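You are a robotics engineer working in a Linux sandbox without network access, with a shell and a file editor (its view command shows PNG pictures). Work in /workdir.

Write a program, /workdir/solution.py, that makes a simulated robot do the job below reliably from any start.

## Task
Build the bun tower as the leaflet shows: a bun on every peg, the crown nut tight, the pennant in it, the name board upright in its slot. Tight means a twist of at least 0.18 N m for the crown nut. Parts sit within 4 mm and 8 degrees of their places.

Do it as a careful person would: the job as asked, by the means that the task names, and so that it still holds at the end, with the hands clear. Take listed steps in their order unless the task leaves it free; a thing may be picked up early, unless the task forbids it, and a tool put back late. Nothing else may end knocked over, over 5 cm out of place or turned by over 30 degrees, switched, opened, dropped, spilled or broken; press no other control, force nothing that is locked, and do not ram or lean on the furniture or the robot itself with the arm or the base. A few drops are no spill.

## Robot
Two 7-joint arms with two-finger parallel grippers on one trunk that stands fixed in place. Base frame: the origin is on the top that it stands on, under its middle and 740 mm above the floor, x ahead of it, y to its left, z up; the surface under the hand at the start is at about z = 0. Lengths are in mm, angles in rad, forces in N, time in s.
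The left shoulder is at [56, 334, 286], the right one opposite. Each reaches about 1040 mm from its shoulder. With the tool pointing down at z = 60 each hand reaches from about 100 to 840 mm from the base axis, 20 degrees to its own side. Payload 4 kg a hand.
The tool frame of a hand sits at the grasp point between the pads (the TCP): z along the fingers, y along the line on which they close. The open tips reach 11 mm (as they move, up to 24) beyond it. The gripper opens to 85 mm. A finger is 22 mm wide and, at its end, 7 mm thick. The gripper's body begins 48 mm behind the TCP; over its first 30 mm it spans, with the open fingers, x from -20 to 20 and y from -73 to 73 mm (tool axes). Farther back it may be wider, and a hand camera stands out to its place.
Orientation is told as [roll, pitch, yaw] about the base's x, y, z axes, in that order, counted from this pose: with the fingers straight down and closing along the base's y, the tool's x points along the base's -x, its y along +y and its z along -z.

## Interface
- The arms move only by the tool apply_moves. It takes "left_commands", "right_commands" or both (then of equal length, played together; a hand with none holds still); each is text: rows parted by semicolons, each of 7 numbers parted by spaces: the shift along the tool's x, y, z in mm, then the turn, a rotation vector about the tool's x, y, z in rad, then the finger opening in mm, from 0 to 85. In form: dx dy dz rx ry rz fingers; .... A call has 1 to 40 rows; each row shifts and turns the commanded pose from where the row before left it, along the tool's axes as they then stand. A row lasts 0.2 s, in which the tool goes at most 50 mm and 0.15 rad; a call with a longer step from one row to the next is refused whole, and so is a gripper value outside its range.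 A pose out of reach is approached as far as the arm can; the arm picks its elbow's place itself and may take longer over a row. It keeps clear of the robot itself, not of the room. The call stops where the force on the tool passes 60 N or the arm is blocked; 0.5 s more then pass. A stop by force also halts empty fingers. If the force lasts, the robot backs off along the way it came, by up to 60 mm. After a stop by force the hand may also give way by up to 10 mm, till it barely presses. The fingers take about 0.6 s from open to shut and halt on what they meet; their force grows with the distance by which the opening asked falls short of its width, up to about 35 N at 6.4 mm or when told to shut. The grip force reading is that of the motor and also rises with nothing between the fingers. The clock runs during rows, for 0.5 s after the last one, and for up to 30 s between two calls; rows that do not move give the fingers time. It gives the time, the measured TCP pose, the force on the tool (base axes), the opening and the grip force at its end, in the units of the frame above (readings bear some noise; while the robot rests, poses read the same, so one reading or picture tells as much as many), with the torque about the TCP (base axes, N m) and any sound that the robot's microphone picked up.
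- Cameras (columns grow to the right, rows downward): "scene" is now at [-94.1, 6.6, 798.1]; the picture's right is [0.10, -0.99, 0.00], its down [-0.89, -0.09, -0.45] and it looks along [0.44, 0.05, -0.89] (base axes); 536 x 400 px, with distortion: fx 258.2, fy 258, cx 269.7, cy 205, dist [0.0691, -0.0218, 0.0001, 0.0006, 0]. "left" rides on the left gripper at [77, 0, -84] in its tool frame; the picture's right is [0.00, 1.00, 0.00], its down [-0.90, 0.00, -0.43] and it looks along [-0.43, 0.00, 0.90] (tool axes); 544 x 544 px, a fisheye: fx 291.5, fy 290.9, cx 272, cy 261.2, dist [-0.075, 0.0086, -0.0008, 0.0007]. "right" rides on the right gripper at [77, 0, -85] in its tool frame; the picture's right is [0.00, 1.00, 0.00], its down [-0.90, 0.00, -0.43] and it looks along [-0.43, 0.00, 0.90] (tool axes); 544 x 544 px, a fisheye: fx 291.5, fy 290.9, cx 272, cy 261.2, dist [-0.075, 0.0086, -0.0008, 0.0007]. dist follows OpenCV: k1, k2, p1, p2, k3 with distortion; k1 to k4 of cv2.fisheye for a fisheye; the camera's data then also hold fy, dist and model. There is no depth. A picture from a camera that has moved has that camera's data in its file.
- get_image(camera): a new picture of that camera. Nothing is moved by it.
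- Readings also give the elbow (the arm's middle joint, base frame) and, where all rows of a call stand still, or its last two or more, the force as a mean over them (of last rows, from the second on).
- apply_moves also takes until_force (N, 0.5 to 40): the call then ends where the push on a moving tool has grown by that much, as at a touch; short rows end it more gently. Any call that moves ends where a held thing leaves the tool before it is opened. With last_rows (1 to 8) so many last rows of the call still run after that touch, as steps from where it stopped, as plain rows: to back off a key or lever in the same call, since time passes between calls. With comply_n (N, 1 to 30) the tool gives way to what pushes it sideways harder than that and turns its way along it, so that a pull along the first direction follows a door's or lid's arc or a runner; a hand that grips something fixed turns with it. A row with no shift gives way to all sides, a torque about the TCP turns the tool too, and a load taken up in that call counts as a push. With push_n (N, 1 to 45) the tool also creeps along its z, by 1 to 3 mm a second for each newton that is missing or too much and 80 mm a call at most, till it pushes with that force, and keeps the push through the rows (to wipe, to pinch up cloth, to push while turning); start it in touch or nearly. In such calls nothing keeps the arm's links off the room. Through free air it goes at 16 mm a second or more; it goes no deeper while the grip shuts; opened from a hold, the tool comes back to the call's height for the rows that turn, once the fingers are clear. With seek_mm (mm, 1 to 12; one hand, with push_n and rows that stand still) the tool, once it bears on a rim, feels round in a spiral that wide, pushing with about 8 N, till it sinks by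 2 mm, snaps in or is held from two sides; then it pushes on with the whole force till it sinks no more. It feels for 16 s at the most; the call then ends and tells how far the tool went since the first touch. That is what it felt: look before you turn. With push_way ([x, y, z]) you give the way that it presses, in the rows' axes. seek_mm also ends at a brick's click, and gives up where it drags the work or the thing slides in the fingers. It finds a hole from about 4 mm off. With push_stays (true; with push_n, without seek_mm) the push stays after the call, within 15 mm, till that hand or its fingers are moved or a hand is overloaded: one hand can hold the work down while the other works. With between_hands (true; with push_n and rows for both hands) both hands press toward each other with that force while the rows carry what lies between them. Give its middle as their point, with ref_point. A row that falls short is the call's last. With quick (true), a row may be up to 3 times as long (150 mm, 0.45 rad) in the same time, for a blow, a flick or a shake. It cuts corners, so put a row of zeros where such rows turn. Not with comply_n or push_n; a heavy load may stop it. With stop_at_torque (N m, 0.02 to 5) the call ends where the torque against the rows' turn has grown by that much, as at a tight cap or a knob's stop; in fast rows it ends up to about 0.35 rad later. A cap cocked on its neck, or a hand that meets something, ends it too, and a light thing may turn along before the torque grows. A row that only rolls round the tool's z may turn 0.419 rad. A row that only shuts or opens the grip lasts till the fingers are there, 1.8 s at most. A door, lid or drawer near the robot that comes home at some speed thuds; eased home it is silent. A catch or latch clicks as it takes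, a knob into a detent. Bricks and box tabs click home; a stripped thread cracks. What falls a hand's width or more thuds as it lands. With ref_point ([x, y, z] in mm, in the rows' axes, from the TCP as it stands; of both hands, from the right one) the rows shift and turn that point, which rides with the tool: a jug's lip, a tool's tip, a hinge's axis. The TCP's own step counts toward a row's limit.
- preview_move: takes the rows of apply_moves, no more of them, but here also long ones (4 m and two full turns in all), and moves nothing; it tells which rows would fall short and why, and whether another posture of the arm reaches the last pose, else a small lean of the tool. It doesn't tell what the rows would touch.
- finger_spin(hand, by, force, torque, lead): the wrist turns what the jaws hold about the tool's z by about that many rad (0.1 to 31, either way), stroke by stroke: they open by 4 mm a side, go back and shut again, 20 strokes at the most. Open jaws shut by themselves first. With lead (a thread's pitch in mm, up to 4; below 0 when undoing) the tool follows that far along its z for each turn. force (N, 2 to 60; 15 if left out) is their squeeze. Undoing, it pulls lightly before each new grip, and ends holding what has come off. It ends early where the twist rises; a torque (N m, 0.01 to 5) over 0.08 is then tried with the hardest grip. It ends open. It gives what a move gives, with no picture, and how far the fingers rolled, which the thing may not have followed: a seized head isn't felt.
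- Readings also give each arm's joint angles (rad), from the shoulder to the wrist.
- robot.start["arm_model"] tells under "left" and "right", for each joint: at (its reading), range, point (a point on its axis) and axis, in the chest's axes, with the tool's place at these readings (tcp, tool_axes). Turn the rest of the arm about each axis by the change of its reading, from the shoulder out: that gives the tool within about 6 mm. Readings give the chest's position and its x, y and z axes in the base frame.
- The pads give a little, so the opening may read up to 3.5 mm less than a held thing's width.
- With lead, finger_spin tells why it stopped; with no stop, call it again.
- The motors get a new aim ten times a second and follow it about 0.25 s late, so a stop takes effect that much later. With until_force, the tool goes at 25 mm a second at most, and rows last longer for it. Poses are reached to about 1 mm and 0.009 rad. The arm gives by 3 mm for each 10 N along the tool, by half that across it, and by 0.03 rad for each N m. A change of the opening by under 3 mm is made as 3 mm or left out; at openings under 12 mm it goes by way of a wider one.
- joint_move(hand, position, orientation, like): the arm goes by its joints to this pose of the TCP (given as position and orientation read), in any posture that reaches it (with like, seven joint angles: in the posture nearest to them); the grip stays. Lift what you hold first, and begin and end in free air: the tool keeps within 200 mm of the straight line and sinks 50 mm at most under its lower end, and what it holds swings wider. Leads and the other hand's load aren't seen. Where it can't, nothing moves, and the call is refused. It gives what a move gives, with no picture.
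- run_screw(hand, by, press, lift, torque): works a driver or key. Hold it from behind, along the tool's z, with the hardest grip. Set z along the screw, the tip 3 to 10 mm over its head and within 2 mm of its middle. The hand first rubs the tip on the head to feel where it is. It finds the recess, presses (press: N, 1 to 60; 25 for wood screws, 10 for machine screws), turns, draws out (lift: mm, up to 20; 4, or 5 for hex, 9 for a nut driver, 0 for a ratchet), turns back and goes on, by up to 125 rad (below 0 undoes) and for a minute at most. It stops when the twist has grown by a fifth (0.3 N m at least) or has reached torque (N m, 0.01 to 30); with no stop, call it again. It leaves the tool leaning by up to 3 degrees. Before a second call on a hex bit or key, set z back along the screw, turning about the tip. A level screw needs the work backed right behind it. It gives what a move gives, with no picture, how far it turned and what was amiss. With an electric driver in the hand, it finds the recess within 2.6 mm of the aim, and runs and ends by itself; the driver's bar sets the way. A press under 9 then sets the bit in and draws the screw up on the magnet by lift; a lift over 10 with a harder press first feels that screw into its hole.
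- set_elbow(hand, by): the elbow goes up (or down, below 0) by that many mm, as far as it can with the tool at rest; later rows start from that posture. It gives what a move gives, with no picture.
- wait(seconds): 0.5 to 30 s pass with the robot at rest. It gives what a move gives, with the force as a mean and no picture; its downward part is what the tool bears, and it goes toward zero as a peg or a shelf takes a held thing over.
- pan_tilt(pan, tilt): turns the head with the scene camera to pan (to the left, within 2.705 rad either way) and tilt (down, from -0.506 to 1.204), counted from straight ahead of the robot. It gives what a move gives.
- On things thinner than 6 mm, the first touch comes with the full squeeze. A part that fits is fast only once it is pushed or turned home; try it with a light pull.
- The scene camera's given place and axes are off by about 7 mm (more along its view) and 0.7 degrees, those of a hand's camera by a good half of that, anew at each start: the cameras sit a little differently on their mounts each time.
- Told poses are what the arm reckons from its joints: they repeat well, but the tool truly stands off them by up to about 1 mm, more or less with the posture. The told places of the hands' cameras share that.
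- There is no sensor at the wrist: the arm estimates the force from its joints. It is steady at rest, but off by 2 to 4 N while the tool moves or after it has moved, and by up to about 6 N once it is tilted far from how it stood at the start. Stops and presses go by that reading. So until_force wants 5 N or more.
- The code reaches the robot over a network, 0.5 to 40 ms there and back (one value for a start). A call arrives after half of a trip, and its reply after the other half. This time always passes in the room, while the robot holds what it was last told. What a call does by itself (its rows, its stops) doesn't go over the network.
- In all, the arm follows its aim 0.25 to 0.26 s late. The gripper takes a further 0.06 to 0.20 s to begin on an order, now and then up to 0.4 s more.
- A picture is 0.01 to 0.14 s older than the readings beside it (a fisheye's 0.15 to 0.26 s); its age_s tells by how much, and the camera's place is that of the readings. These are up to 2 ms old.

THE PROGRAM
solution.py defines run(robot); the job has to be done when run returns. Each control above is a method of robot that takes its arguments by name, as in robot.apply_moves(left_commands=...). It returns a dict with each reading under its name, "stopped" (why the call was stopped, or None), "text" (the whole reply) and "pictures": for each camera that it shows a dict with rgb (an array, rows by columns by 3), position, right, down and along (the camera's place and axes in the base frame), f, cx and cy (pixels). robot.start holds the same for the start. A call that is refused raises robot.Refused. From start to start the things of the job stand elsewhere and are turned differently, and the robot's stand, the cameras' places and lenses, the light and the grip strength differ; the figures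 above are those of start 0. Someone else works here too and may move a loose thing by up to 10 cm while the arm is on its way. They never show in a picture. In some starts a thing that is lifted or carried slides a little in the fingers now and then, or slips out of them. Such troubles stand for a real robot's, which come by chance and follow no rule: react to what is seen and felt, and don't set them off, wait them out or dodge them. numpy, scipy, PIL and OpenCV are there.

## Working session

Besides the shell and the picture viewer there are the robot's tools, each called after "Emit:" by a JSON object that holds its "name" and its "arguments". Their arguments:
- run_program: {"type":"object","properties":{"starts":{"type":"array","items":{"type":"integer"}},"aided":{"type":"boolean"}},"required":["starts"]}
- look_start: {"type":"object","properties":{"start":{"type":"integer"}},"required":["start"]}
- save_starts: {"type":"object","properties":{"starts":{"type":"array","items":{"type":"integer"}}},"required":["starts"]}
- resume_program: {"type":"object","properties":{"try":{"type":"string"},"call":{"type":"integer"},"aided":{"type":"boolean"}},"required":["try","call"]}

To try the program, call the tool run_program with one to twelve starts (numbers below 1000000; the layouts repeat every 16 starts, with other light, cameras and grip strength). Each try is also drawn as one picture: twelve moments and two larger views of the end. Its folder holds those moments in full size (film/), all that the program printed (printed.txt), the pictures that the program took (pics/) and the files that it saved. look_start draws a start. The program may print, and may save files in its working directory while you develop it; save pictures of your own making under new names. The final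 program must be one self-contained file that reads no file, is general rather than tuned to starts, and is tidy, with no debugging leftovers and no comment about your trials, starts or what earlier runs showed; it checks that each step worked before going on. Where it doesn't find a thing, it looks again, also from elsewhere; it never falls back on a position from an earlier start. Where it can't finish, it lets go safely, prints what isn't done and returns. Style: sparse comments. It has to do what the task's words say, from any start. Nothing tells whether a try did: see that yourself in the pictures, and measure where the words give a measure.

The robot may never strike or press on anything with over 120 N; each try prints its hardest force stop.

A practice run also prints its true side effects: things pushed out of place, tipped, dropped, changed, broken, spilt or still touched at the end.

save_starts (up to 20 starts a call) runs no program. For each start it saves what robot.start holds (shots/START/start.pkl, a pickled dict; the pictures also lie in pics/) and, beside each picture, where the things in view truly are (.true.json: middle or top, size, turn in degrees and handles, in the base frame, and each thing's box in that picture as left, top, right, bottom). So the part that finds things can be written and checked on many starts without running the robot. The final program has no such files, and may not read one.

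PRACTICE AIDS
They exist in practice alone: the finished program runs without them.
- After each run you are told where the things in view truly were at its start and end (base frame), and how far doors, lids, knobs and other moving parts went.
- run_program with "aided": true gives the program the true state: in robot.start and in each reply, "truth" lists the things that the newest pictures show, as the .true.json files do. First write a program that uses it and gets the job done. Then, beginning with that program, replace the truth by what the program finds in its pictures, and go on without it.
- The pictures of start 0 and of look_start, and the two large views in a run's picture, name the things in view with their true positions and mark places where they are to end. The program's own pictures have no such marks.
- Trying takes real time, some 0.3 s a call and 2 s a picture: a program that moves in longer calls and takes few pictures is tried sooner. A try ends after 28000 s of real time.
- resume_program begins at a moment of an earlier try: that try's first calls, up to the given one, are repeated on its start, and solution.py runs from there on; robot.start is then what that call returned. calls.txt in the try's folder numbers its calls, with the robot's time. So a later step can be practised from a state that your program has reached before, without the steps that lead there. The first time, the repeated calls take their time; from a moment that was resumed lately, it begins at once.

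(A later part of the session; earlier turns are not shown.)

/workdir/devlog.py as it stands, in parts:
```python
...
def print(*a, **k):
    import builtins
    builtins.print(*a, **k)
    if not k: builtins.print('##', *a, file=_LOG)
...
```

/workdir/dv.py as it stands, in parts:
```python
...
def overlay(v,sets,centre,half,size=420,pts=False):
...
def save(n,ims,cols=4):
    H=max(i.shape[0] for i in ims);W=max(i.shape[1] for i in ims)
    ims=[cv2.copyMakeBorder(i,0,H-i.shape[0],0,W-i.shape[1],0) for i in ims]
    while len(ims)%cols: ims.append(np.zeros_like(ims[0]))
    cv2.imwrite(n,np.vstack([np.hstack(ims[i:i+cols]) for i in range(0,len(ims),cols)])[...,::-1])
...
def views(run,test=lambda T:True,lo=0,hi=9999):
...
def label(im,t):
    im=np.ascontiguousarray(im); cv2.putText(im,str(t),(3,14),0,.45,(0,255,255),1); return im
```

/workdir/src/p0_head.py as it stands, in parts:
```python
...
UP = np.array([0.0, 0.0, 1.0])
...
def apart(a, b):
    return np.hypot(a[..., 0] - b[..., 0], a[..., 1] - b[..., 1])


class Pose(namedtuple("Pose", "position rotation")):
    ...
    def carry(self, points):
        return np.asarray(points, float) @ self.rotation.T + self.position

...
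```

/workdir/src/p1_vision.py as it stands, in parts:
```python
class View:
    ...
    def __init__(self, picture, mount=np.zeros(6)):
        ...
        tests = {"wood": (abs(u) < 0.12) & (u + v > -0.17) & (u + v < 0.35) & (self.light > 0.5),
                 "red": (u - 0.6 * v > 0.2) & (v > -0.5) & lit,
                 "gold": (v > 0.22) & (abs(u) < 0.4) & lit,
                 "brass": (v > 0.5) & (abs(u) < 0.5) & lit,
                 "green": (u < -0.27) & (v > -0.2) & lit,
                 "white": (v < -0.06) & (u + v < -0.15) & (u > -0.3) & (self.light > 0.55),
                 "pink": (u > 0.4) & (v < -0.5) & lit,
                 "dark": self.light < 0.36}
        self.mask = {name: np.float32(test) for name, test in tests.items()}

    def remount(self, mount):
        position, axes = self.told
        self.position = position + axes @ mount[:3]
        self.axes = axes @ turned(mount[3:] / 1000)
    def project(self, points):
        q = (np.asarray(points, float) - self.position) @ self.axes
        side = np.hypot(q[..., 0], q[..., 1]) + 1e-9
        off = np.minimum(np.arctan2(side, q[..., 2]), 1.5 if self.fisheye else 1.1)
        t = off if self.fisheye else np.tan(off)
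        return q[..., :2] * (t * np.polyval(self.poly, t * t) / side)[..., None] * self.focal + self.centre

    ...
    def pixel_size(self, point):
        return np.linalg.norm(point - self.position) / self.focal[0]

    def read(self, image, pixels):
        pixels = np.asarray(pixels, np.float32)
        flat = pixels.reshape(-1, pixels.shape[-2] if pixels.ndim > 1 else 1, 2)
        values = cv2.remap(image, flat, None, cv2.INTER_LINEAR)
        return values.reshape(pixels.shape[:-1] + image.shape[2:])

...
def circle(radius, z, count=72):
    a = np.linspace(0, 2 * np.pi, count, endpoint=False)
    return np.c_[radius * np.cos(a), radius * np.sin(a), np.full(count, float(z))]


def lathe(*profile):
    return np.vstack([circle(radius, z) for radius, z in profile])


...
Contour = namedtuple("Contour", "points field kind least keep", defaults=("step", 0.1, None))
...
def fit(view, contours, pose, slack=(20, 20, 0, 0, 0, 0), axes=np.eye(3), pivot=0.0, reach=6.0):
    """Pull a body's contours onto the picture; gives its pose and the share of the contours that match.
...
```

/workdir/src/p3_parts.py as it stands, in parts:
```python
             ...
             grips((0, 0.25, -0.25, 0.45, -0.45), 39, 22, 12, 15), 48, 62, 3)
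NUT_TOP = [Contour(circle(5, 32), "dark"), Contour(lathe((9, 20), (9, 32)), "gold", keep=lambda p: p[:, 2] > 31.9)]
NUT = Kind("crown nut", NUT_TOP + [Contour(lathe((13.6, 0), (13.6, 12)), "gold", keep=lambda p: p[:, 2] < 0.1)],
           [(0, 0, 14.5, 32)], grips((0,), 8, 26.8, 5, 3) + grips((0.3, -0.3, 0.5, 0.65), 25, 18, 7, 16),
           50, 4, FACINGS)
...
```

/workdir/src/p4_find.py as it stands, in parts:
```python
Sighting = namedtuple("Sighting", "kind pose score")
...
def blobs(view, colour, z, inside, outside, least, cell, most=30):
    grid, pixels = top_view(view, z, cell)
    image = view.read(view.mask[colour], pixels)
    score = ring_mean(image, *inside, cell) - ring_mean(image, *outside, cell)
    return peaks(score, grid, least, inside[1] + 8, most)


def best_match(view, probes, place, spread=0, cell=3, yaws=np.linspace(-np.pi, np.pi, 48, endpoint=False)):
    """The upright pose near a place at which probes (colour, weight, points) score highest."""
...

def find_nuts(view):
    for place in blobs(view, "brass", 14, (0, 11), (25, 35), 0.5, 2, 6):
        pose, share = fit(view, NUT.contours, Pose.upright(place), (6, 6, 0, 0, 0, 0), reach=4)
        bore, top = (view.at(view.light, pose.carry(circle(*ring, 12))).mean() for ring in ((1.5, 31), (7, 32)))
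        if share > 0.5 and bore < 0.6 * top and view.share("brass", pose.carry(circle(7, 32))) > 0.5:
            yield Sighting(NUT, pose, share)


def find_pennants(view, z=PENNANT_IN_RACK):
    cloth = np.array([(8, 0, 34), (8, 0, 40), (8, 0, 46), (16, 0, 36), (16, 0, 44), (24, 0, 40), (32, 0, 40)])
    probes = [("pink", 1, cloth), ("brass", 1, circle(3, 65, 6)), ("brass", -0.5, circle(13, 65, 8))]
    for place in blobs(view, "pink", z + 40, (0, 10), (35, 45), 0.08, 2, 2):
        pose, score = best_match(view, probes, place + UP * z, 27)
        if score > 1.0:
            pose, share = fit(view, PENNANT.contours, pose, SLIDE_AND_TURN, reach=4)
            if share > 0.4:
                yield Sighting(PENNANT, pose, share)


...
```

```bash
cd /workdir && cat src/p7_job.py; cat devlog.py; cat dv.py; cat mont.py; cat sm.py; cat mk.sh
```

```text
class Load:
    """A part in a hand; `hold` is its pose in the tool's frame."""

    def __init__(self, arm, thing, width):
        self.arm, self.kind, self.origin, self.width = arm, thing.kind, thing.pose, width
        self.refusals = 0
        view = arm.picture()
        centred = thing.pose.shifted(-arm.pose.rotation[:, 1] * (arm.pose.inverse() @ thing.pose).position[1])
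        turn = 0.05 * (self.kind.turns < 3)
        pose, _ = fit(view, self.kind.contours, centred, (2, 2, 0, 0, 0, turn), reach=2.5)
        self.first = self.hold = arm.pose.inverse() @ pose
        self.bias = self.measure(view)[0].inverse() @ self.hold

    def measure(self, view):
        tool = self.arm.pose
        pose, share = fit(view, self.kind.contours, tool @ self.hold, (5, 0.7, 5, 0.02, 0.15, 0.02), tool.rotation,
                          pivot=self.kind.grips[0].height, reach=4)
        return tool.inverse() @ pose, share

    def follow(self, view):
        """Take up any slide in the fingers; False if the part no longer sits where it can be seated."""
        seen, share = self.measure(view)
        change = self.hold.inverse() @ seen @ self.bias
        note("in hand", change.position, rotation_vector(change.rotation) * 1000, round(share, 2))
        if share > 0.4 and (np.linalg.norm(change.position) > 1.2 or change.tilt > 0.03):
            self.hold = seen @ self.bias
        return share > 0.4

    def tool_for(self, place, turn=0.0):
        return place @ Pose.upright((0, 0, 0), turn) @ self.hold.inverse()

    def shape(self):
        part = part_shape(self.kind)
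        return np.vstack([hand_shape(self.width), np.c_[self.hold.carry(part[:, :3]), part[:, 3]]])


class Builder:
    # (azimuth, distance from the shoulder, turn of the hand), mirrored for the left arm
    STATIONS = {"left": [(0.65, 430, -2.3), (0.15, 500, 0), (-0.2, 380, 2.2)],
                "right": [(0.9, 420, 2.2), (0.55, 520, 0.3), (0, 380, -2), (-0.55, 500, 0), (-1.2, 450, 0)]}
    MORE_STATIONS = [(azimuth, radius, turn) for radius, turn in ((560, 1.6), (300, 0), (560, -1.6), (400, 2.6))
                     for azimuth in (-1.5, -1.0, -0.5, 0, 0.5, 1.0, 1.4)]

    def __init__(self, robot):
        self.robot = robot
        self.arms = [Arm(robot, "left"), Arm(robot, "right")]
        self.table = Table()
        self.planner = Planner(self.table, self.arms)
        self.load = self.lost = None
        self.parked = set()

    def build(self):
        self.survey()
        for seat in leaflet():
            self.fill(seat)

    def fill(self, seat):
        for _ in range(12):
            try:
                if not self.load:
                    self.fetch(seat)
                return self.install(seat)
            except Setback as setback:
                print(f"{seat.kind.name}: {setback}")
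                self.check_load()
        raise Unfinished(f"the {seat.kind.name} could not be seated")

    # Moving and looking

    def travel(self, arm, goal):
        for other in self.arms:
            if other is not arm and other not in self.parked:
                self.park(other)
        self.parked.discard(arm)
        self.go(arm, goal)

    def go(self, arm, goal):
        shape = self.load.shape() if self.load and self.load.arm is arm else hand_shape(arm.opening)
        if not arm.move(*self.planner.route(arm, shape, goal), rest=2):
            if not self.load or self.holds():
                self.planner.failures.append((arm, goal))
            raise Setback(f"the {arm.name} arm stopped on its way")

    def park(self, arm):
        poses = [arm.station(azimuth, 380, 1.0, 360) for azimuth in (-1.3, -1.6, -1.9)]
        self.go(arm, next((pose for pose in poses if self.is_open(pose)), poses[-1]))
        self.parked.add(arm)

    def is_open(self, pose):
        return self.table.clearance(hand_shape(85), [pose])[0] > 15

    def look(self, arm):
        view = arm.picture()
        arm.calibrate(view, self.table.take_in(view))
        return view

    def visit(self, arm, pose):
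        """Look from a pose; None if it cannot be reached."""
        try:
            arm.opening = 85.0
            self.travel(arm, pose)
        except Setback:
            return None
        return self.look(arm)

    def inspect(self, place, distance, arms=None):
        """Look at a place from three sides in turn."""
        for side in (0.0, 2.1, -2.1):
            nearest = min(arms or self.arms, key=lambda arm: apart(arm.shoulder, place))
            found = self.planner.viewpoint(arms or self.arms, place, distance, bearing(place - nearest.shoulder) + side)
            view = found and self.visit(*found)
            if view:
                yield view

    def survey(self):
        pictures = self.robot.start["pictures"]
        scene = View(pictures["scene"])
        self.table.carve(scene)
        views = [(arm, View(pictures[arm.name])) for arm in self.arms]
        for arm, view in views:
            arm.calibrate(view, self.table.take_in(view))
            arm.move(arm.aim.raised(max(340 - arm.aim.position[2], 0)))
        for arm in self.arms:
            for station in self.STATIONS[arm.name]:
                pose = arm.station(*station, 335)
                views.append((arm, self.is_open(pose) and self.visit(arm, pose)))
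            buns = [thing.pose.position for thing in self.table.things if thing.kind is BUN]
            if buns:
                handy = arm.shoulder + 430 * heading(0.5 * arm.inward)
                views += [(arm, view) for view in self.inspect(min(buns, key=lambda p: apart(p, handy)), 150, [arm])]

        # Start afresh, now that it is known how the cameras sit.
        self.table = self.planner.table = Table()
        self.table.carve(scene)
        mounts = {arm: arm.mount for arm in self.arms}
        for arm in self.arms:
            arm.marks.clear()
        for arm, view in views:
            if view:
                view.remount(mounts[arm])
                arm.calibrate(view, self.table.take_in(view))
        base = self.search(BASE)[0]
        self.table.things.remove(base)
        self.table.decks.append(base.pose)

    def search(self, kind):
        """The loose things of a kind; if none is known, look where one was lost, then all over the table."""
        def looks():
            yield
            if self.lost is not None:
                yield from self.inspect(self.lost, 220)
            for arm in reversed(self.arms):
                for station in self.MORE_STATIONS:
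                    pose = arm.station(*station, 310)
                    if self.is_open(pose):
                        yield self.visit(arm, pose)

        for _ in looks():
            if self.table.candidates(kind):
                return self.table.candidates(kind)
        raise Unfinished(f"no {kind.name} is to be found")

    # Taking a part

    def fetch(self, seat):
        things = self.search(seat.kind)
        picks = []
        for thing in things[:4]:
            picks += filter(None, [self.planner.pick(thing, seat)])
            if picks and picks[-1].effort < 4:
                break
        if not picks or min(pick.effort for pick in picks) > RELAY and not things[0].inspected:
            things[0].inspected = True
            for place in (things[0].pose.position, self.table.decks[0].position):
                list(self.inspect(place, 360))
            raise Setback("no good way to take it was seen")
        self.take(min(picks, key=lambda pick: pick.effort))

    def take(self, pick):
        _, thing, arm, grip, facing = pick
        note("take", thing.kind.name, thing.pose.position, arm.name, grip.lean, round(wrap(facing), 2), round(pick.effort, 1))
        arm.opening = thing.kind.opening
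        planned = grasp(thing.pose, grip, facing)
        self.travel(arm, backed(planned, HOVER))
        if self.look(arm) is not thing.view:
            self.table.things = [other for other in self.table.things if other is not thing]
            self.lost = thing.pose.position
            raise Setback("it is not where it was")
        goal = grasp(thing.pose, grip, thing.pose.yaw + np.pi if thing.kind is BOARD else facing)
        if apart(goal.position, planned.position) > 12 or self.planner.picking(arm, thing, goal) == np.inf:
            raise Setback("it has to be taken another way")
        reached = arm.move(backed(goal, HOVER - 10), goal, step=5, until_force=9)
        if reached:
            arm.fingers(0)
        if not reached or abs(arm.gap - grip.width) > 3:
            arm.fingers(thing.kind.opening)
            arm.move(backed(arm.pose, HOVER))
            self.planner.failures.append((arm, goal))
            raise Setback("the fingers did not close on it")
        self.table.things.remove(thing)
        self.load = Load(arm, thing, arm.gap)
        if not arm.move(arm.aim.raised(5), arm.aim.raised(20), arm.aim.raised(LIFT), step=15) or not self.holds():
            raise Setback("it did not come up")

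    def holds(self):
        return self.load.arm.gap > self.load.width - 5

    def check_load(self):
        if self.load:
            arm = self.load.arm
            arm.move(rest=3)
            if not self.holds():
                self.lost, self.load = arm.pose.position * (1, 1, 0), None
                arm.fingers(60)
                list(self.inspect(self.lost, 220))

    # Seating a part

    def install(self, seat):
        load, arm, kind = self.load, self.load.arm, seat.kind
        turn = self.planner.turn_to_seat(load, seat)
        if turn is None or load.refusals > 1:
            self.set_aside(seat)
            raise Setback("it was set down to be taken another way")
        planned = load.tool_for(self.table.place_of(seat), turn)
        note("install", kind.name, seat.peg, self.table.place_of(seat).position)
        self.travel(arm, planned.raised(kind.entry + LOOK_UNDER))
        view = arm.picture()
        if not load.follow(view):
            self.set_aside(seat)
            raise Setback("it had shifted in the fingers")
        ok = self.table.follow_tower(view, seat.deck)
        if kind is BOARD:
            self.table.follow_slot(view)
        goal = load.tool_for(self.table.place_of(seat), turn)
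        note("tower", ok, self.table.decks[seat.deck].position, np.degrees(self.table.decks[seat.deck].yaw).round(1), goal.position - planned.position)
        if np.linalg.norm(goal.position - planned.position) > 10:
            raise Setback("its seat is not where it was")
        self.insert(goal)
        self.let_go(retreat=kind is not NUT)
        if kind is NUT:
            self.tighten(arm)
        self.confirm(arm, seat)

    def lower(self, arm, goal, entry):
        """Straight down till the part bears, slowly where it enters and where it lands; gives the height left."""
        heights, height = [], arm.aim.position[2] - goal.position[2]
        while height > -3:
            height -= 5 if 12 < height < entry - 6 or height > entry + 10 else 2
            heights.append(height)
        if heights:
            arm.move(*(Pose(np.r_[arm.aim.position[:2], goal.position[2] + z], arm.aim.rotation) for z in heights),
                     until_force=6)
        return arm.pose.position[2] - goal.position[2]

    def insert(self, goal):
        load, arm, entry = self.load, self.load.arm, self.load.kind.entry
        above = goal.raised(entry + 8)
        arm.move(above, step=12, rest=1)
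        miss = (arm.pose @ load.hold).position - (above @ load.hold).position
        arm.move(above.shifted(-0.8 * miss * (1, 1, 0)).raised(-2))
        left, felt = np.inf, False
        while True:
            before, left = left, self.lower(arm, goal, entry)
            note("left", round(left, 1))
            if not self.holds():
                raise Setback("it left the fingers")
            if left < 3 and load.kind is not NUT or left < 1.5 and felt:
                return
            if before - left < 0.5:
                if felt:
                    break
                arm.move(rest=2, push_n=6, seek_mm=4, push_way=(-UP @ arm.aim.rotation).round(4).tolist())
                felt = True
        load.refusals += 1
        arm.move(arm.aim.raised(entry + LOOK_UNDER - left), step=15)
        raise Setback("it did not go in")

    def let_go(self, retreat=True):
        arm, opening = self.load.arm, self.load.kind.opening
        self.load = None
        arm.fingers(opening)
        if retreat:
            arm.move(backed(arm.aim, 10), backed(arm.aim, HOVER), step=20, rest=2)

    def set_aside(self, seat):
        load, arm = self.load, self.load.arm
        goal = load.tool_for(load.origin) if load.kind is PENNANT else self.planner.spare_place(load, seat)
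        if goal is None:
            raise Unfinished(f"there is no room to set the {load.kind.name} down")
        self.travel(arm, goal.raised(30))
        self.lower(arm, goal, 0)
        self.lost = (arm.pose @ load.hold).position * (1, 1, 0)
        self.let_go()
        self.look(arm)

    def tighten(self, arm):
        axis = self.table.decks[2].position
        for _ in range(8):
            facing = bearing(arm.pose.rotation[:, 0])
            arm.move(Pose(np.r_[axis[:2], arm.pose.position[2]], tool_axes(facing)), step=3, rest=1)
            arm.read(self.robot.finger_spin(hand=arm.name, by=12.6, force=30, torque=0.3, lead=1.25))
            arm.aim, arm.opening = arm.pose, arm.gap
            note("spin", arm.pose.position, arm.reply["stopped"], arm.reply.get("fingers rolled"))
            if "twist" in (arm.reply["stopped"] or ""):
                break
        arm.fingers(NUT.opening)
        arm.move(backed(arm.aim, 10), backed(arm.aim, HOVER), step=20, rest=2)

    def confirm(self, arm, seat):
        place = self.table.place_of(seat)
        if seat.kind is NUT:
            place = place.raised(NUT_TIGHT - NUT_LOOSE)
        self.table.built.append(seat)
        if seat.kind in (WIDE, SMALL):
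            self.table.decks.append(place)
        view = self.look(arm)
        pose, share = fit(view, seat.kind.contours, place, (3, 3, 0, 0, 0, 0), reach=4)
        note("confirm", pose.position - place.position, round(share, 2), np.degrees([d.yaw for d in self.table.decks]))

    def finish(self):
        for arm in self.arms:
            with contextlib.suppress(Setback):
                self.park(arm)


def run(robot):
    builder = Builder(robot)
    try:
        builder.build()
        print("The bun tower is built.")
    except Unfinished as reason:
        print(f"Not done: {reason}.")
    builder.finish()


import time as _time
_LOG = open('log.txt', 'w', buffering=1)
np.set_printoptions(precision=1, suppress=True, linewidth=200)
def log(*a): print(*a, file=_LOG)
_move = Arm.move
def _logged(self, *poses, **k):
    ok = _move(self, *poses, **k)
    goal = poses[-1] if poses else self.aim
    std = ('position','orientation','force','moment','finger_gap','finger_force','joint angles','elbow','mean force')
    ex = [l for l in self.reply['text'].split('\n') if not l.startswith(tuple(a+'_'+b+':' for a in('left','right') for b in std)+('chest','head','t:','left joints','right joints','truth'))]
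    e = np.array(self.reply[self.name+'_elbow'])
    log(f"  {self.reply['t']:.0f}", self.name[0], goal.position, 'err', self.pose.position-goal.position, (rotation_vector(self.pose.rotation@goal.rotation.T)*1000).round().astype(int),
        'F', self.force, 'g', self.gap, 'q %.1f %.1f %.1f' % tuple(self.reply[self.name+'_joint angles'][i] for i in (2, 5, 6)), 'SEEK' if 'seek_mm' in k else '', ' | '.join(l.replace('the force on the tool changed by as much as was asked','TOUCH@').split('@')[0][:200] for l in ex))
    return ok
Arm.move = _logged
def note(*a): log(*[np.round(x,1) if isinstance(x,np.ndarray) else x for x in a])
def print(*a, **k):
    import builtins
    builtins.print(*a, **k)
    if not k: builtins.print('##', *a, file=_LOG)
_look = Builder.look
def _lk(self, arm):
    v = _look(self, arm)
    log('  look', arm.name[0], arm.mount, ' '.join(f'{t.kind.name[:3]}({t.pose.position[0]:.1f},{t.pose.position[1]:.1f})' for t in self.table.things if t.view is v and t.kind is not BUN), sum(t.kind is BUN for t in self.table.things))
    return v
Builder.look = _lk
import glob,json,pickle,os
for f in sorted(glob.glob('/workdir/src/p[0-8]_*.py')): exec(compile(open(f).read(),f,'exec'),globals())
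def pic(f):
    f=f[:-4] if f.endswith('.png') else f
    d=json.load(open(f+'.json')); d['rgb']=cv2.imread(f+'.png')[...,::-1].copy(); return d
def V(f,mount=np.zeros(6)):
    d=pic(f); v=View(d,np.array(mount,float)); v.rgb=d['rgb']; return v
M0=np.array([6.38,3.58,4.28,-6.65,0.82,1.71]); MOLD=np.array([6.19,2.71,4.37,-6.25,-0.06,0.91])
def overlay(v,sets,centre,half,size=420,pts=False):
    c=v.project(centre); r=max(half/v.pixel_size(centre),8); s=size/(2*r)
    A=np.array([[-s,0,size/2+s*c[0]],[0,-s,size/2+s*c[1]]])
    im=cv2.warpAffine(v.rgb,A,(size,size),flags=cv2.INTER_CUBIC)
    for P,pose in sets:
        if pts: q=P
        else: q=outline(v,P,pose)[0]
        for u in v.project(pose.carry(q)):
            u=A@[*u,1]
            if np.all(abs(u)<1e4): cv2.circle(im,(int(round(u[0])),int(round(u[1]))),1 if pts else 0,(0,255,255),-1)
    return im
def save(n,ims,cols=4):
    H=max(i.shape[0] for i in ims);W=max(i.shape[1] for i in ims)
    ims=[cv2.copyMakeBorder(i,0,H-i.shape[0],0,W-i.shape[1],0) for i in ims]
    while len(ims)%cols: ims.append(np.zeros_like(ims[0]))
    cv2.imwrite(n,np.vstack([np.hstack(ims[i:i+cols]) for i in range(0,len(ims),cols)])[...,::-1])
I=np.eye(3)
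def unclick(v,centre,half,size,uv):
    c=v.project(centre); r=max(half/v.pixel_size(centre),8); s=size/(2*r)
    return c-(np.array(uv,float)-size/2)/s
def tri(obs):
    A=np.zeros((3,3));b=np.zeros(3)
    for v,u in obs:
        d=v.rays(u); M=I-np.outer(d,d); A+=M; b+=M@v.position
    p=np.linalg.solve(A,b)
    return p,[round(float(np.linalg.norm(np.cross(v.rays(u),p-v.position))),1) for v,u in obs]

U=Pose.upright
np.set_printoptions(precision=1,suppress=True,linewidth=200)
def truth(n):
    T={}
    for c in ('scene','left','right'):
        for t in json.load(open(f'/workdir/shots/{n%16}/pics/000_{c}.true.json'))['things']: T[tuple(t['centre'])]=t
    return list(T.values())
import re
def mounts(run):
    L=open(f'/workdir/runs/{run}/log.txt').read()
    return {a:np.array(re.findall(r'look %s \[([^\]]*)\]'%a[0],L)[-1].split(),float) for a in ('left','right')}
def tool(v):
    p,ax=v.told; c=np.array([[0,1,0],[-.9028,0,-.4301],[-.4301,0,.9028]]).T
    R=ax@c.T; return Pose(p-R@np.array([77,0,-84.5]),R)
def views(run,test=lambda T:True,lo=0,hi=9999):
    M=mounts(run)
    for f in sorted(glob.glob(f'/workdir/runs/{run}/pics/*t.png')):
        k=int(f.split('/')[-1].split('_')[0])
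        if not lo<=k<=hi: continue
        d=json.load(open(f[:-4]+'.json')); ax=np.array([d[q] for q in ('right','down','along')]).T
        class W: told=(np.array(d['position']),ax)
        T=tool(W)
        if test(T):
            v=V(f,M[f[:-4].split('_')[-1]]); v.k=k; v.T=T; yield v
def note(*a): pass
def label(im,t):
    im=np.ascontiguousarray(im); cv2.putText(im,str(t),(3,14),0,.45,(0,255,255),1); return im
import sys,cv2,numpy as np
# mont.py out scale cols rot files...
out,sc,cols,rot=sys.argv[1],float(sys.argv[2]),int(sys.argv[3]),int(sys.argv[4])
ims=[]
for f in sys.argv[5:]:
    crop=None
    if '@' in f: f,c=f.split('@'); crop=[int(v) for v in c.split(',')]
    im=cv2.imread(f)
    if crop: im=im[crop[1]:crop[3],crop[0]:crop[2]]
    if rot: im=im[::-1,::-1]
    im=cv2.resize(im,None,fx=sc,fy=sc,interpolation=cv2.INTER_CUBIC if sc>1 else cv2.INTER_AREA)
    cv2.putText(im,f.split('/')[-1][:-4],(3,14),0,.5,(255,255,0),1)
    ims.append(im)
H=max(i.shape[0] for i in ims);W=max(i.shape[1] for i in ims)
ims=[cv2.copyMakeBorder(i,0,H-i.shape[0],0,W-i.shape[1],0) for i in ims]
while len(ims)%cols: ims.append(np.zeros_like(ims[0]))
cv2.imwrite(out,np.vstack([np.hstack(ims[i:i+cols]) for i in range(0,len(ims),cols)]))
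"""short summary of a run's log: python3 sm.py runs/NNN_start*"""
import sys,re,numpy as np
def nums(s): return np.array(re.findall(r'-?\d+\.?\d*(?:e-?\d+)?',s),float)
for d in sys.argv[1:]:
    out=[];cur=''
    for l in open(d+'/log.txt'):
        if l.startswith('take'):
            m=re.match(r'take (\w\w\w).*\] (\w)\w+ (\S+) \S+ (\S+)',l); out.append(cur); cur=f'{m[1]}:{m[2]}{m[3] if m[3]!="0" else ""}'
        elif l.startswith('in hand'):
            v=nums(l)
            if np.linalg.norm(v[:3])>1.2 or np.linalg.norm(v[3:6])>30 or v[6]<.5: cur+=f' H({v[0]:.1f},{v[1]:.1f},{v[2]:.1f}|{v[3]:.0f},{v[4]:.0f},{v[5]:.0f}|{v[6]})'
        elif l.startswith('tower False'): cur+=' T?'
        elif l.startswith('left'): cur+=' %.0f'%nums(l)[0] if abs(nums(l)[0])>1.5 else ' .'
        elif 'SEEK' in l: cur+=' S'
        elif l.startswith('spin'): cur+=' sp%.0f'%nums(l)[2]
        elif l.startswith('confirm'):
            v=nums(l)
            if np.linalg.norm(v[:2])>2 or v[3]<.5: cur+=f' C({v[0]},{v[1]}|{v[3]})'
        elif l.startswith('##'): cur+=' <'+l.split(': ')[-1].strip()[:26]+'>'
    print(d.split('/')[-1],' | '.join(out+[cur]))
#!/bin/sh
cd /workdir; cat src/p*.py devlog.py > solution.py; python3 -m pyflakes solution.py 2>/dev/null | head; python3 -c "import ast;ast.parse(open('solution.py').read())"; wc -l solution.py
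```

```bash
cd /workdir && cat t18.py; ls runs; ls runs/016_start0 runs/016_start0/pics | head -30; python3 sm.py runs/016_start*
```

```text
from dv import *
ims=[]
for run,lo in (('016_start0',290),('016_start3',285)):
    for v in list(views(run,lambda T:abs(T.position[2]-97)<12,lo))[:4]:
        c=(v.T@U((0,0,97))).position*(1,1,0)
        B=blobs(v,"brass",14,(0,11),(25,35),0.5,2,6); t=f'{v.k} b{len(B)}'
        sets=[]
        for place in B:
            if apart(place,c)<25:
                pose,share=fit(v,NUT.contours,U(place),(6,6,0,0,0,0),reach=4)
                bore,top=(v.at(v.light,pose.carry(circle(*ring,12))).mean() for ring in ((1.5,31),(7,32)))
                t+=f' s{share:.2f} {bore:.2f}/{top:.2f} br{v.share("brass",pose.carry(circle(7,32))):.2f}'; sets=[(k.points,pose) for k in NUT.contours]
        ims.append(label(overlay(v,sets,c+UP*16,32,340),t))
save('v/a.png',ims)
002_start1
003_start0
004_start0
005_start0
006_start0
007_start0
008_start0
009_start0
010_start0
011_start0
012_start0
013_start0
014_start15
014_start3
014_start6
014_start9
015_start0
015_start9
016_start0
016_start15
016_start3
016_start9
runs/016_start0:
calls.txt
film
film.png
log.txt
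pics
printed.txt
solution.py

runs/016_start0/pics:
000_left.json
000_left.png
000_right.json
000_right.png
000_scene.json
000_scene.png
007_left.json
007_left.png
009_left.json
009_left.png
012_left.json
012_left.png
015_left.json
015_left.png
017_left.json
017_left.png
020_left.json
020_left.png
025_right.json
025_right.png
016_start0  | bun:l 8 8 S . | bun:l . | bun:r <the right arm stopped on i> | bun:l . | bun:l 10 10 S . C(-2.3,2.0|0.98) | bun:l 7 . | wid:r0.45 24 . | bun:l . | bun:l . | bun:l H(-0.4,-0.4,3.7|3,-3,-0|0.89) . | bun:r . | sma:r H(-0.2,0.5,-2.3|-12,-7,-0|0.85) . | bun:l0.25 . | bun:l . | bun:l0.45 H(-1.7,-0.6,-3.8|39,-142,0|0.6) . | cro:l <it is not where it was> <no good way to take it was> | cro:l <it is not where it was> | cro:l <it is not where it was> | cro:l <it is not where it was> | cro:l <it is not where it was> | cro:l <it is not where it was> | cro:l <it is not where it was> | cro:l <it did not come up> | cro:l <it is not where it was> | cro:l <it is not where it was> | cro:l <it is not where it was> <the crown nut could not be>
016_start15  | bun:r0.25 H(-0.1,0.3,1.6|59,33,-0|0.63) 10 2 | bun:r0.45 . | bun:r0.25 . | bun:r0.25 . | bun:r0.25 <it did not come up> | bun:r0.25 7 . | wid:r0.45 99 52 . C(0.4,-2.4|0.97) | bun:r0.45 H(-0.4,-0.6,3.4|155,-41,0|0.64) 6 4 4 S 2 C(-3.1,2.3|0.78) | bun:r0.45 . C(-2.0,-1.3|0.61) | bun:r0.25 . | bun:r . | sma:r . | bun:r . | bun:r . | bun:r0.25 <the right arm stopped on i> | bun:r0.45 <the right arm stopped on i> | bun:r0.45 H(-0.3,-0.3,0.3|-25,22,0|0.6) . | cro:r 2 2 S . sp206 sp203 sp202 | pen:r H(0.8,1.8,-2.7|12,-15,26|0.61) . C(2.6,-4.7|0.58) | nam:r0.1 <it is not where it was> | nam:r0.1 <it is not where it was> | nam:r0.1 T? 12 12 S -8 C(-0.2,-2.6|0.22) <## The bun tower is built.>
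016_start3  | bun:r . | bun:l 10 8 . | bun:l . | bun:l 10 10 S . C(-1.4,1.7|0.96) | bun:r 8 8 S . C(-2.6,-0.3|0.95) | wid:r0.45 . | bun:r . | bun:l . | bun:l . | bun:r0.25 . | sma:r . | bun:l . | bun:l . | bun:l . <no good way to take it was> | cro:r0.3 <it was set down to be take> | cro:l <it is not where it was> | cro:l <it is not where it was> | cro:l <it is not where it was> | cro:r <it is not where it was> | cro:l <it is not where it was> | cro:l <it is not where it was> | cro:l <it is not where it was> | cro:l <it is not where it was> | cro:l <it is not where it was> | cro:l <it is not where it was> <the crown nut could not be>
016_start9  | bun:r0.25 7 7 S . | bun:l <the fingers did not close > | bun:l <it is not where it was> | bun:l 8 8 S . | bun:l . | bun:r 7 . | bun:r . | wid:r0.45 . | bun:l0.25 . | bun:r0.25 . | bun:r . | bun:r . | sma:r . | bun:r . | bun:r0.25 <it is not where it was> | bun:r . | bun:r . | cro:r 2 2 S . sp205 sp202 sp199 C(-0.1,-3.6|0.65) | pen:r . C(0.5,-6.3|0.72) <no good way to take it was> | nam:r0.2 <it was set down to be take> <no good way to take it was> | nam:r0.2 <it is not where it was> | nam:l0.2 <it is not where it was> | nam:l0.2 <it is not where it was> | nam:l0.2 <it is not where it was> | nam:l0.2 <it is not where it was> <no good way to take it was> | nam:l0.2 <it is not where it was> | nam:r0.2 <it is not where it was> <no good way to take it was> <the name board could not b>
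```

View /workdir/v/a.png

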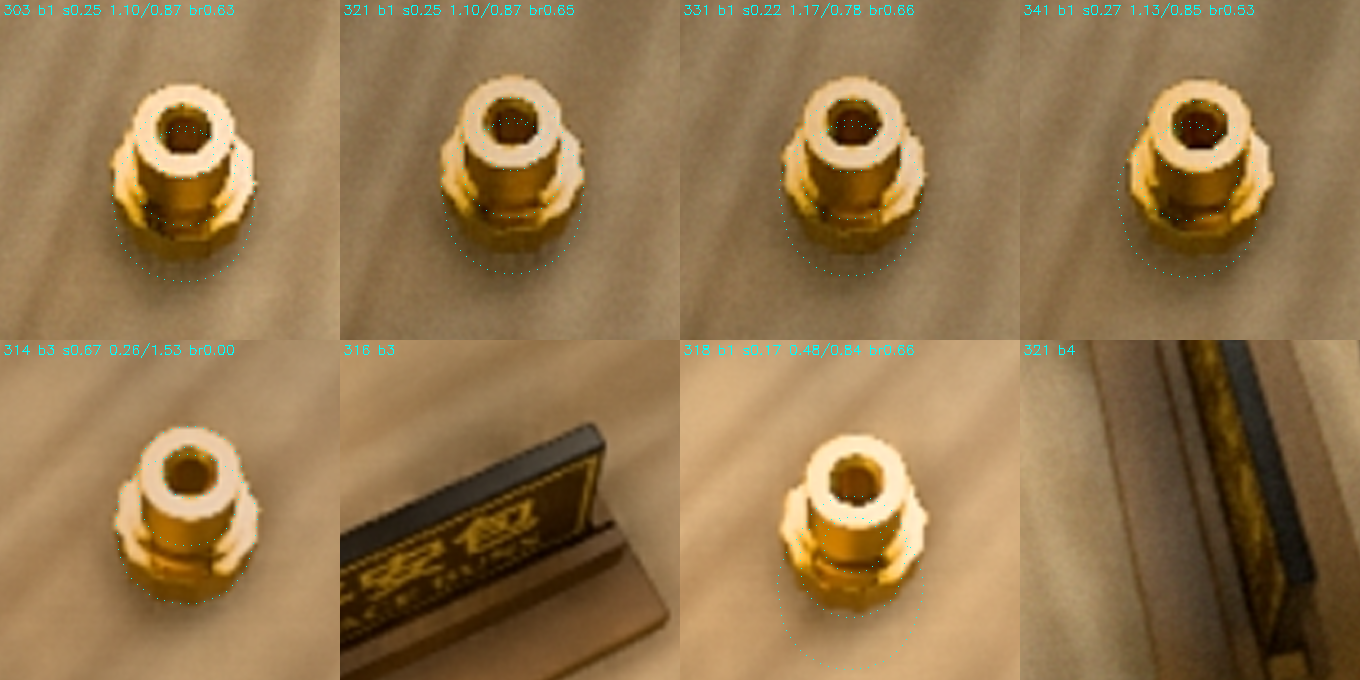

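```bash
cd /workdir && grep -h "take crown\|take name\|take penn" runs/016_start*/log.txt | awk '!s[$1 $2 $4 $5]++' | head -30; for r in 0 3 9 15; do echo $r; grep -n "cro(" runs/016_start$r/log.txt | head -3; done; ls runs/016_start0/pics | wc -l; cat runs/016_start9/printed.txt | tail -20
```

```text
take crown nut [ 112.3 -148.7    0. ] left 0 -1.31 0.8
take crown nut [ 113.  -148.6    0. ] left 0 -1.31 0.8
take crown nut [ 112.2 -148.7    0. ] left 0 -1.31 0.8
take crown nut [ 112.6 -148.3    0. ] left 0 -1.31 0.8
take crown nut [ 112.5 -148.9    0. ] left 0 -1.31 0.8
take crown nut [ 112.4 -148.8    0. ] left 0 -1.31 0.8
take crown nut [ 116.8 -150.2    0. ] left 0 -1.31 0.8
take crown nut [ 116.6 -150.2    0. ] left 0 -1.31 0.8
take crown nut [ 119.6 -973.8    0. ] right 0 -1.31 0.8
take pennant [ 271.7 -812.8    7. ] right 0 -1.05 1.0
take name board [ 246.2 -774.8    6. ] right 0.1 -2.86 4.2
take name board [ 270.4 -753.3    6. ] right 0.1 0.3 3.7
take name board [ 252.2 -747.5    6. ] right 0.1 -2.84 4.9
take crown nut [ 278.5 -452.7    0. ] right 0.3 -0.52 12.5
take crown nut [421.  -18.7   0. ] left 0 -0.79 0.8
take crown nut [ 416. -210.    0.] left 0 -0.52 3.4
take crown nut [421.6 -16.4   0. ] left 0 -0.79 0.8
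take crown nut [ 432.4 -235.6    0. ] right 0 1.31 2.3
take crown nut [420.3 -18.4   0. ] left 0 -0.79 0.7
take crown nut [420.7 -18.2   0. ] left 0 -0.79 0.8
take crown nut [420.6 -18.2   0. ] left 0 -0.79 0.7
take crown nut [420.7 -18.3   0. ] left 0 -0.79 0.8
take crown nut [420.9 -18.4   0. ] left 0 -0.79 0.8
take crown nut [ 334.5 -724.4    0. ] right 0 -0.52 1.0
take pennant [ 350.4 -525.7    7. ] right 0 1.2 1.0
take name board [ 379.6 -451.8    6. ] right 0.2 -0.43 12.6
take name board [ 376. -464.    6.] right 0.2 -0.42 12.4
take name board [ 357.2 -141.5    6. ] left 0.2 1.58 1.7
take name board [ 362.1 -141.     6. ] left 0.2 1.65 2.1
take name board [ 359.2 -141.2    6. ] left 0.2 1.65 2.1
0
5:  look l [-1.6  2.5  6.3  0.1 -0.5 -1.2] bas(392.3,-5.3) wid(311.4,-236.1) cro(109.9,-139.7) pen(471.0,-248.3) 12
18:  look r [ 0.1  0.7 -2.3 -6.3  1.8  1.7] bas(394.0,-12.6) wid(307.2,-250.9) sma(572.7,-409.2) cro(103.9,-156.4) pen(468.0,-262.0) nam(463.5,-194.4) 12
22:  look r [ 6.1  4.   1.7 -6.2  2.   0.3] bas(394.0,-12.6) wid(314.6,-244.3) sma(581.1,-403.1) cro(103.9,-156.4) pen(475.5,-254.7) nam(471.8,-203.4) 12
3
22:  look r [ 0.1 -3.2  2.5  0.8  0.8  5.3] wid(270.4,-309.2) pen(420.5,-307.2) sma(469.5,-399.2) cro(279.6,-452.0) 12
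24:  look r [ 0.3 -3.   2.9  1.4  0.3  6.1] wid(270.4,-309.2) pen(420.5,-307.2) sma(469.1,-399.4) cro(279.6,-452.0) nam(418.2,-234.6) 12
26:  look r [ 0.3 -3.   3.1  1.5  0.2  6.7] sma(469.1,-399.4) cro(279.6,-452.0) 12
9
20:  look r [ 0.9 -1.   4.1  5.6 -2.1  9.6] bas(380.4,-294.3) cro(187.2,300.6) 12
24:  look r [ 1.6 -0.5  4.   7.  -3.4  9.6] nam(376.6,-460.6) wid(83.3,-553.0) sma(462.3,-672.7) cro(333.2,-724.7) 12
243:  look r [ 0.2 -1.6  5.8  5.6 -1.   9.3] sma(463.7,-672.5) cro(334.5,-724.4) 3
15
9:  look l [ 7.1 -0.4 -5.1 -4.3 -1.   2.6] cro(137.3,-3.3) 9
22:  look r [ 1.6  3.2  4.4 -3.2 -1.4  1.1] sma(291.1,-928.0) wid(42.2,-778.6) bas(282.9,-571.3) cro(119.8,-973.8) 12
241:  look r [ 1.1  0.8  5.2 -7.6 -0.4  1.8] sma(290.5,-927.1) pen(270.7,-812.2) cro(119.6,-973.8) cro(247.5,-730.4) 4
230
bun: the fingers did not close on it
bun: it is not where it was
bun: it is not where it was
name board: no good way to take it was seen
name board: it was set down to be taken another way
name board: no good way to take it was seen
name board: it is not where it was
name board: it is not where it was
name board: it is not where it was
name board: it is not where it was
name board: it is not where it was
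name board: no good way to take it was seen
name board: it is not where it was
name board: it is not where it was
name board: no good way to take it was seen
Not done: the name board could not be seated.
```

```bash
cd /workdir && nproc && cat > t19.py <<'E'
from dv import *
NUTS={'016_start0':((112.4,-148.7),345),'016_start3':((278.5,-452.7),285),'016_start9':((334.5,-724.4),290),'016_start15':((119.6,-973.8),290)}
ims=[]
for run,(xy,hi) in NUTS.items():
    c=np.r_[xy,0.]
    L=[]
    for v in views(run,lambda T:apart(T.position,c)<330,0,hi):
        u=v.project(c+16*UP)
        if 15<u.min() and u.max()<530 and not(u[1]>330 and abs(u[0]-272)<170 and u[1]>400): L.append(v)
    L.sort(key=lambda v:v.pixel_size(c))
    for v in [L[int(i)] for i in np.linspace(0,len(L)-1,10)]:
        ims.append(label(overlay(v,[],c+UP*16,30,150),f'{v.k} {v.pixel_size(c):.2f}'))
save('v/a.png',ims,10)
E
python3 t19.py
```

```text
2
```

View /workdir/v/a.png

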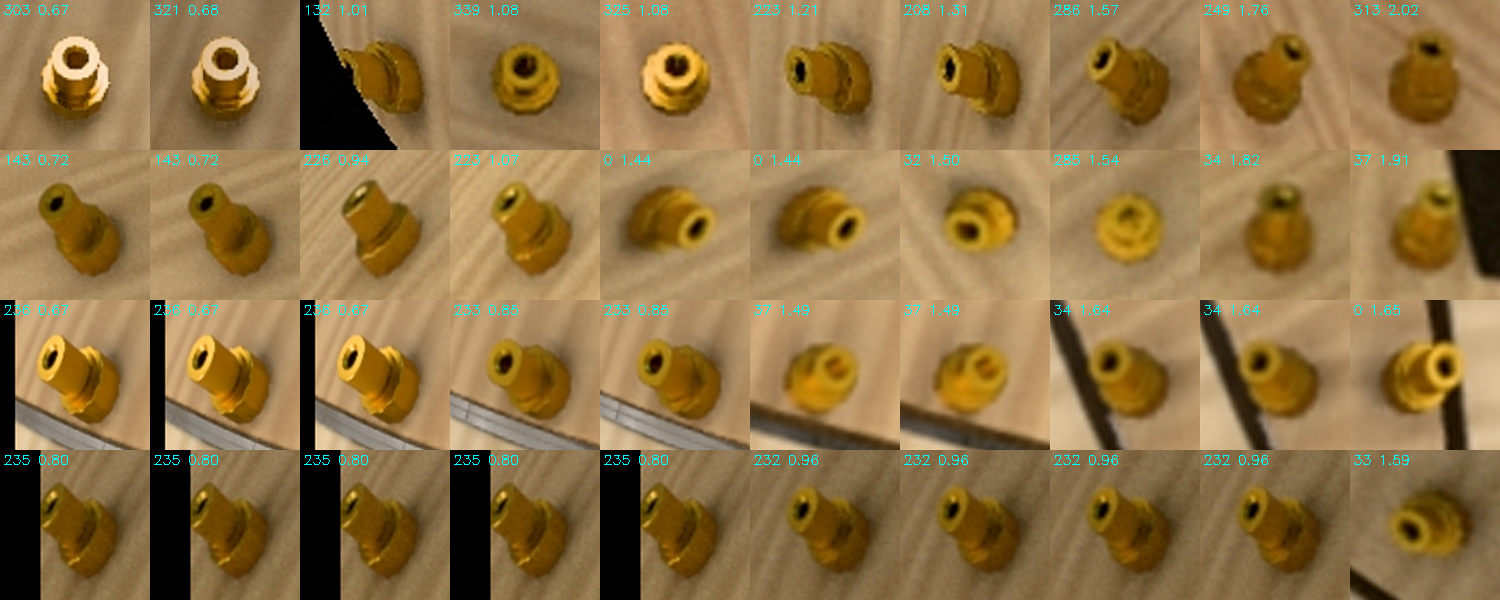

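```bash
cd /workdir && python3 - <<'E'
import re
p='src/p4_find.py'; s=open(p).read()
a=s.index('def find_nuts'); b=s.index('def find_pennants')
s=s[:a]+'''def find_nuts(view):
    foot, around, rim, bore = circle(11, 4, 16), circle(18, 0, 16), circle(7, 32, 12), circle(2, 32, 6)
    probes = [("brass", 1, foot), ("brass", -1, around), ("bright", 1, rim), ("bright", -1, bore), ("wood", -0.5, rim)]
    for place in blobs(view, "brass", 14, (0, 11), (25, 35), 0.35, 2, 6):
        pose, _ = best_match(view, probes, place, 12, 1, [0])
        pose, share = fit(view, NUT.contours, pose, (3, 3, 0, 0, 0, 0), reach=2.5)
        hollow = view.share("bright", pose.carry(bore)) < 0.7 * view.share("bright", pose.carry(rim))
        alone = view.share("wood", pose.carry(circle(26, 0))) > 0.35
        if share > 0.55 and hollow and alone and view.share("brass", pose.carry(foot)) > 0.35:
            yield Sighting(NUT, pose, share)


'''+s[b:]
open(p,'w').write(s)
p='src/p1_vision.py'; s=open(p).read()
s=s.replace('''        self.mask = {name: np.float32(test) for name, test in tests.items()}
''','''        self.mask = {name: np.float32(test) for name, test in tests.items()}
        self.mask["bright"] = self.light
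        glare = 4 * (self.light - ndimage.median_filter(self.light[::4, ::4], 25).repeat(4, 0).repeat(4, 1) - 0.15)
        self.field["shine"] = np.maximum(self.field["gold"], np.minimum(glare, 0.8))
''')
open(p,'w').write(s)
p='src/p3_parts.py'; s=open(p).read()
s=s.replace('''Contour(lathe((9, 20), (9, 32)), "gold", keep''','''Contour(lathe((9, 20), (9, 32)), "shine", keep''')
open(p,'w').write(s)
E
cat > t20.py <<'E'
from dv import *
import time
NUTS={'016_start0':((112.4,-148.7),345),'016_start3':((278.5,-452.7),285),'016_start9':((334.5,-724.4),290),'016_start15':((119.6,-973.8),290)}
ims=[];bad=[]
for run,(xy,hi) in NUTS.items():
    c=np.r_[xy,0.]; ok=[];miss=[];fp=[]
    for v in views(run,lambda T:True,1,hi):
        S=list(find_nuts(v)); u=v.project(c+16*UP)
        hit=[s for s in S if apart(s.pose.position,c)<12]
        for s in S:
            if s not in hit if False else apart(s.pose.position,c)>=12: fp.append(v.k); bad.append(label(overlay(v,[(k.points,s.pose) for k in NUT.contours],s.pose.position+UP*16,30,150),f'FP{v.k} {s.score:.2f}'))
        if hit: ok.append((v.k,*(hit[0].pose.position-c)[:2],hit[0].score,v.pixel_size(c)))
        elif 25<u.min() and u.max()<520 and v.pixel_size(c)<1.7 and v.share('brass',circle(6,14)+c)>.3: miss.append(v.k); bad.append(label(overlay(v,[],c+UP*16,30,150),f'{v.k} {v.pixel_size(c):.2f}'))
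    ok=np.array(ok); print(run,len(ok),'miss',miss,'fp',fp,'err',np.abs(ok[:,1:3]).mean(0),'share',np.percentile(ok[:,3],[0,20,50]).round(2).tolist()); print(ok[ok[:,4]<.8][:6].round(2).tolist())
save('v/a.png',bad[:50],10)
E
time python3 t20.py
```

```text
016_start0 30 miss [56, 67, 103, 162, 165] fp [12, 12] err [0.3 0.3] share [0.55, 0.8, 0.86]
[[303.0, -0.07, 0.13, 0.98, 0.67], [321.0, 0.15, -0.48, 0.95, 0.68], [331.0, 0.17, -0.73, 0.97, 0.67], [341.0, -0.05, 0.07, 1.0, 0.67]]
016_start3 9 miss [56, 63, 226] fp [7, 203, 208, 236] err [1.2 0.9] share [0.64, 0.72, 0.77]
[[143.0, 0.27, 0.11, 0.75, 0.72]]
016_start9 6 miss [] fp [21, 29] err [0.3 0.7] share [0.62, 0.76, 0.78]
[[236.0, -0.45, -0.12, 0.81, 0.67]]
016_start15 6 miss [] fp [30, 42, 124] err [0.5 1.4] share [0.7, 0.83, 0.85]
[]
real	1m2.681s
user	1m0.765s
sys	0m0.388s
```

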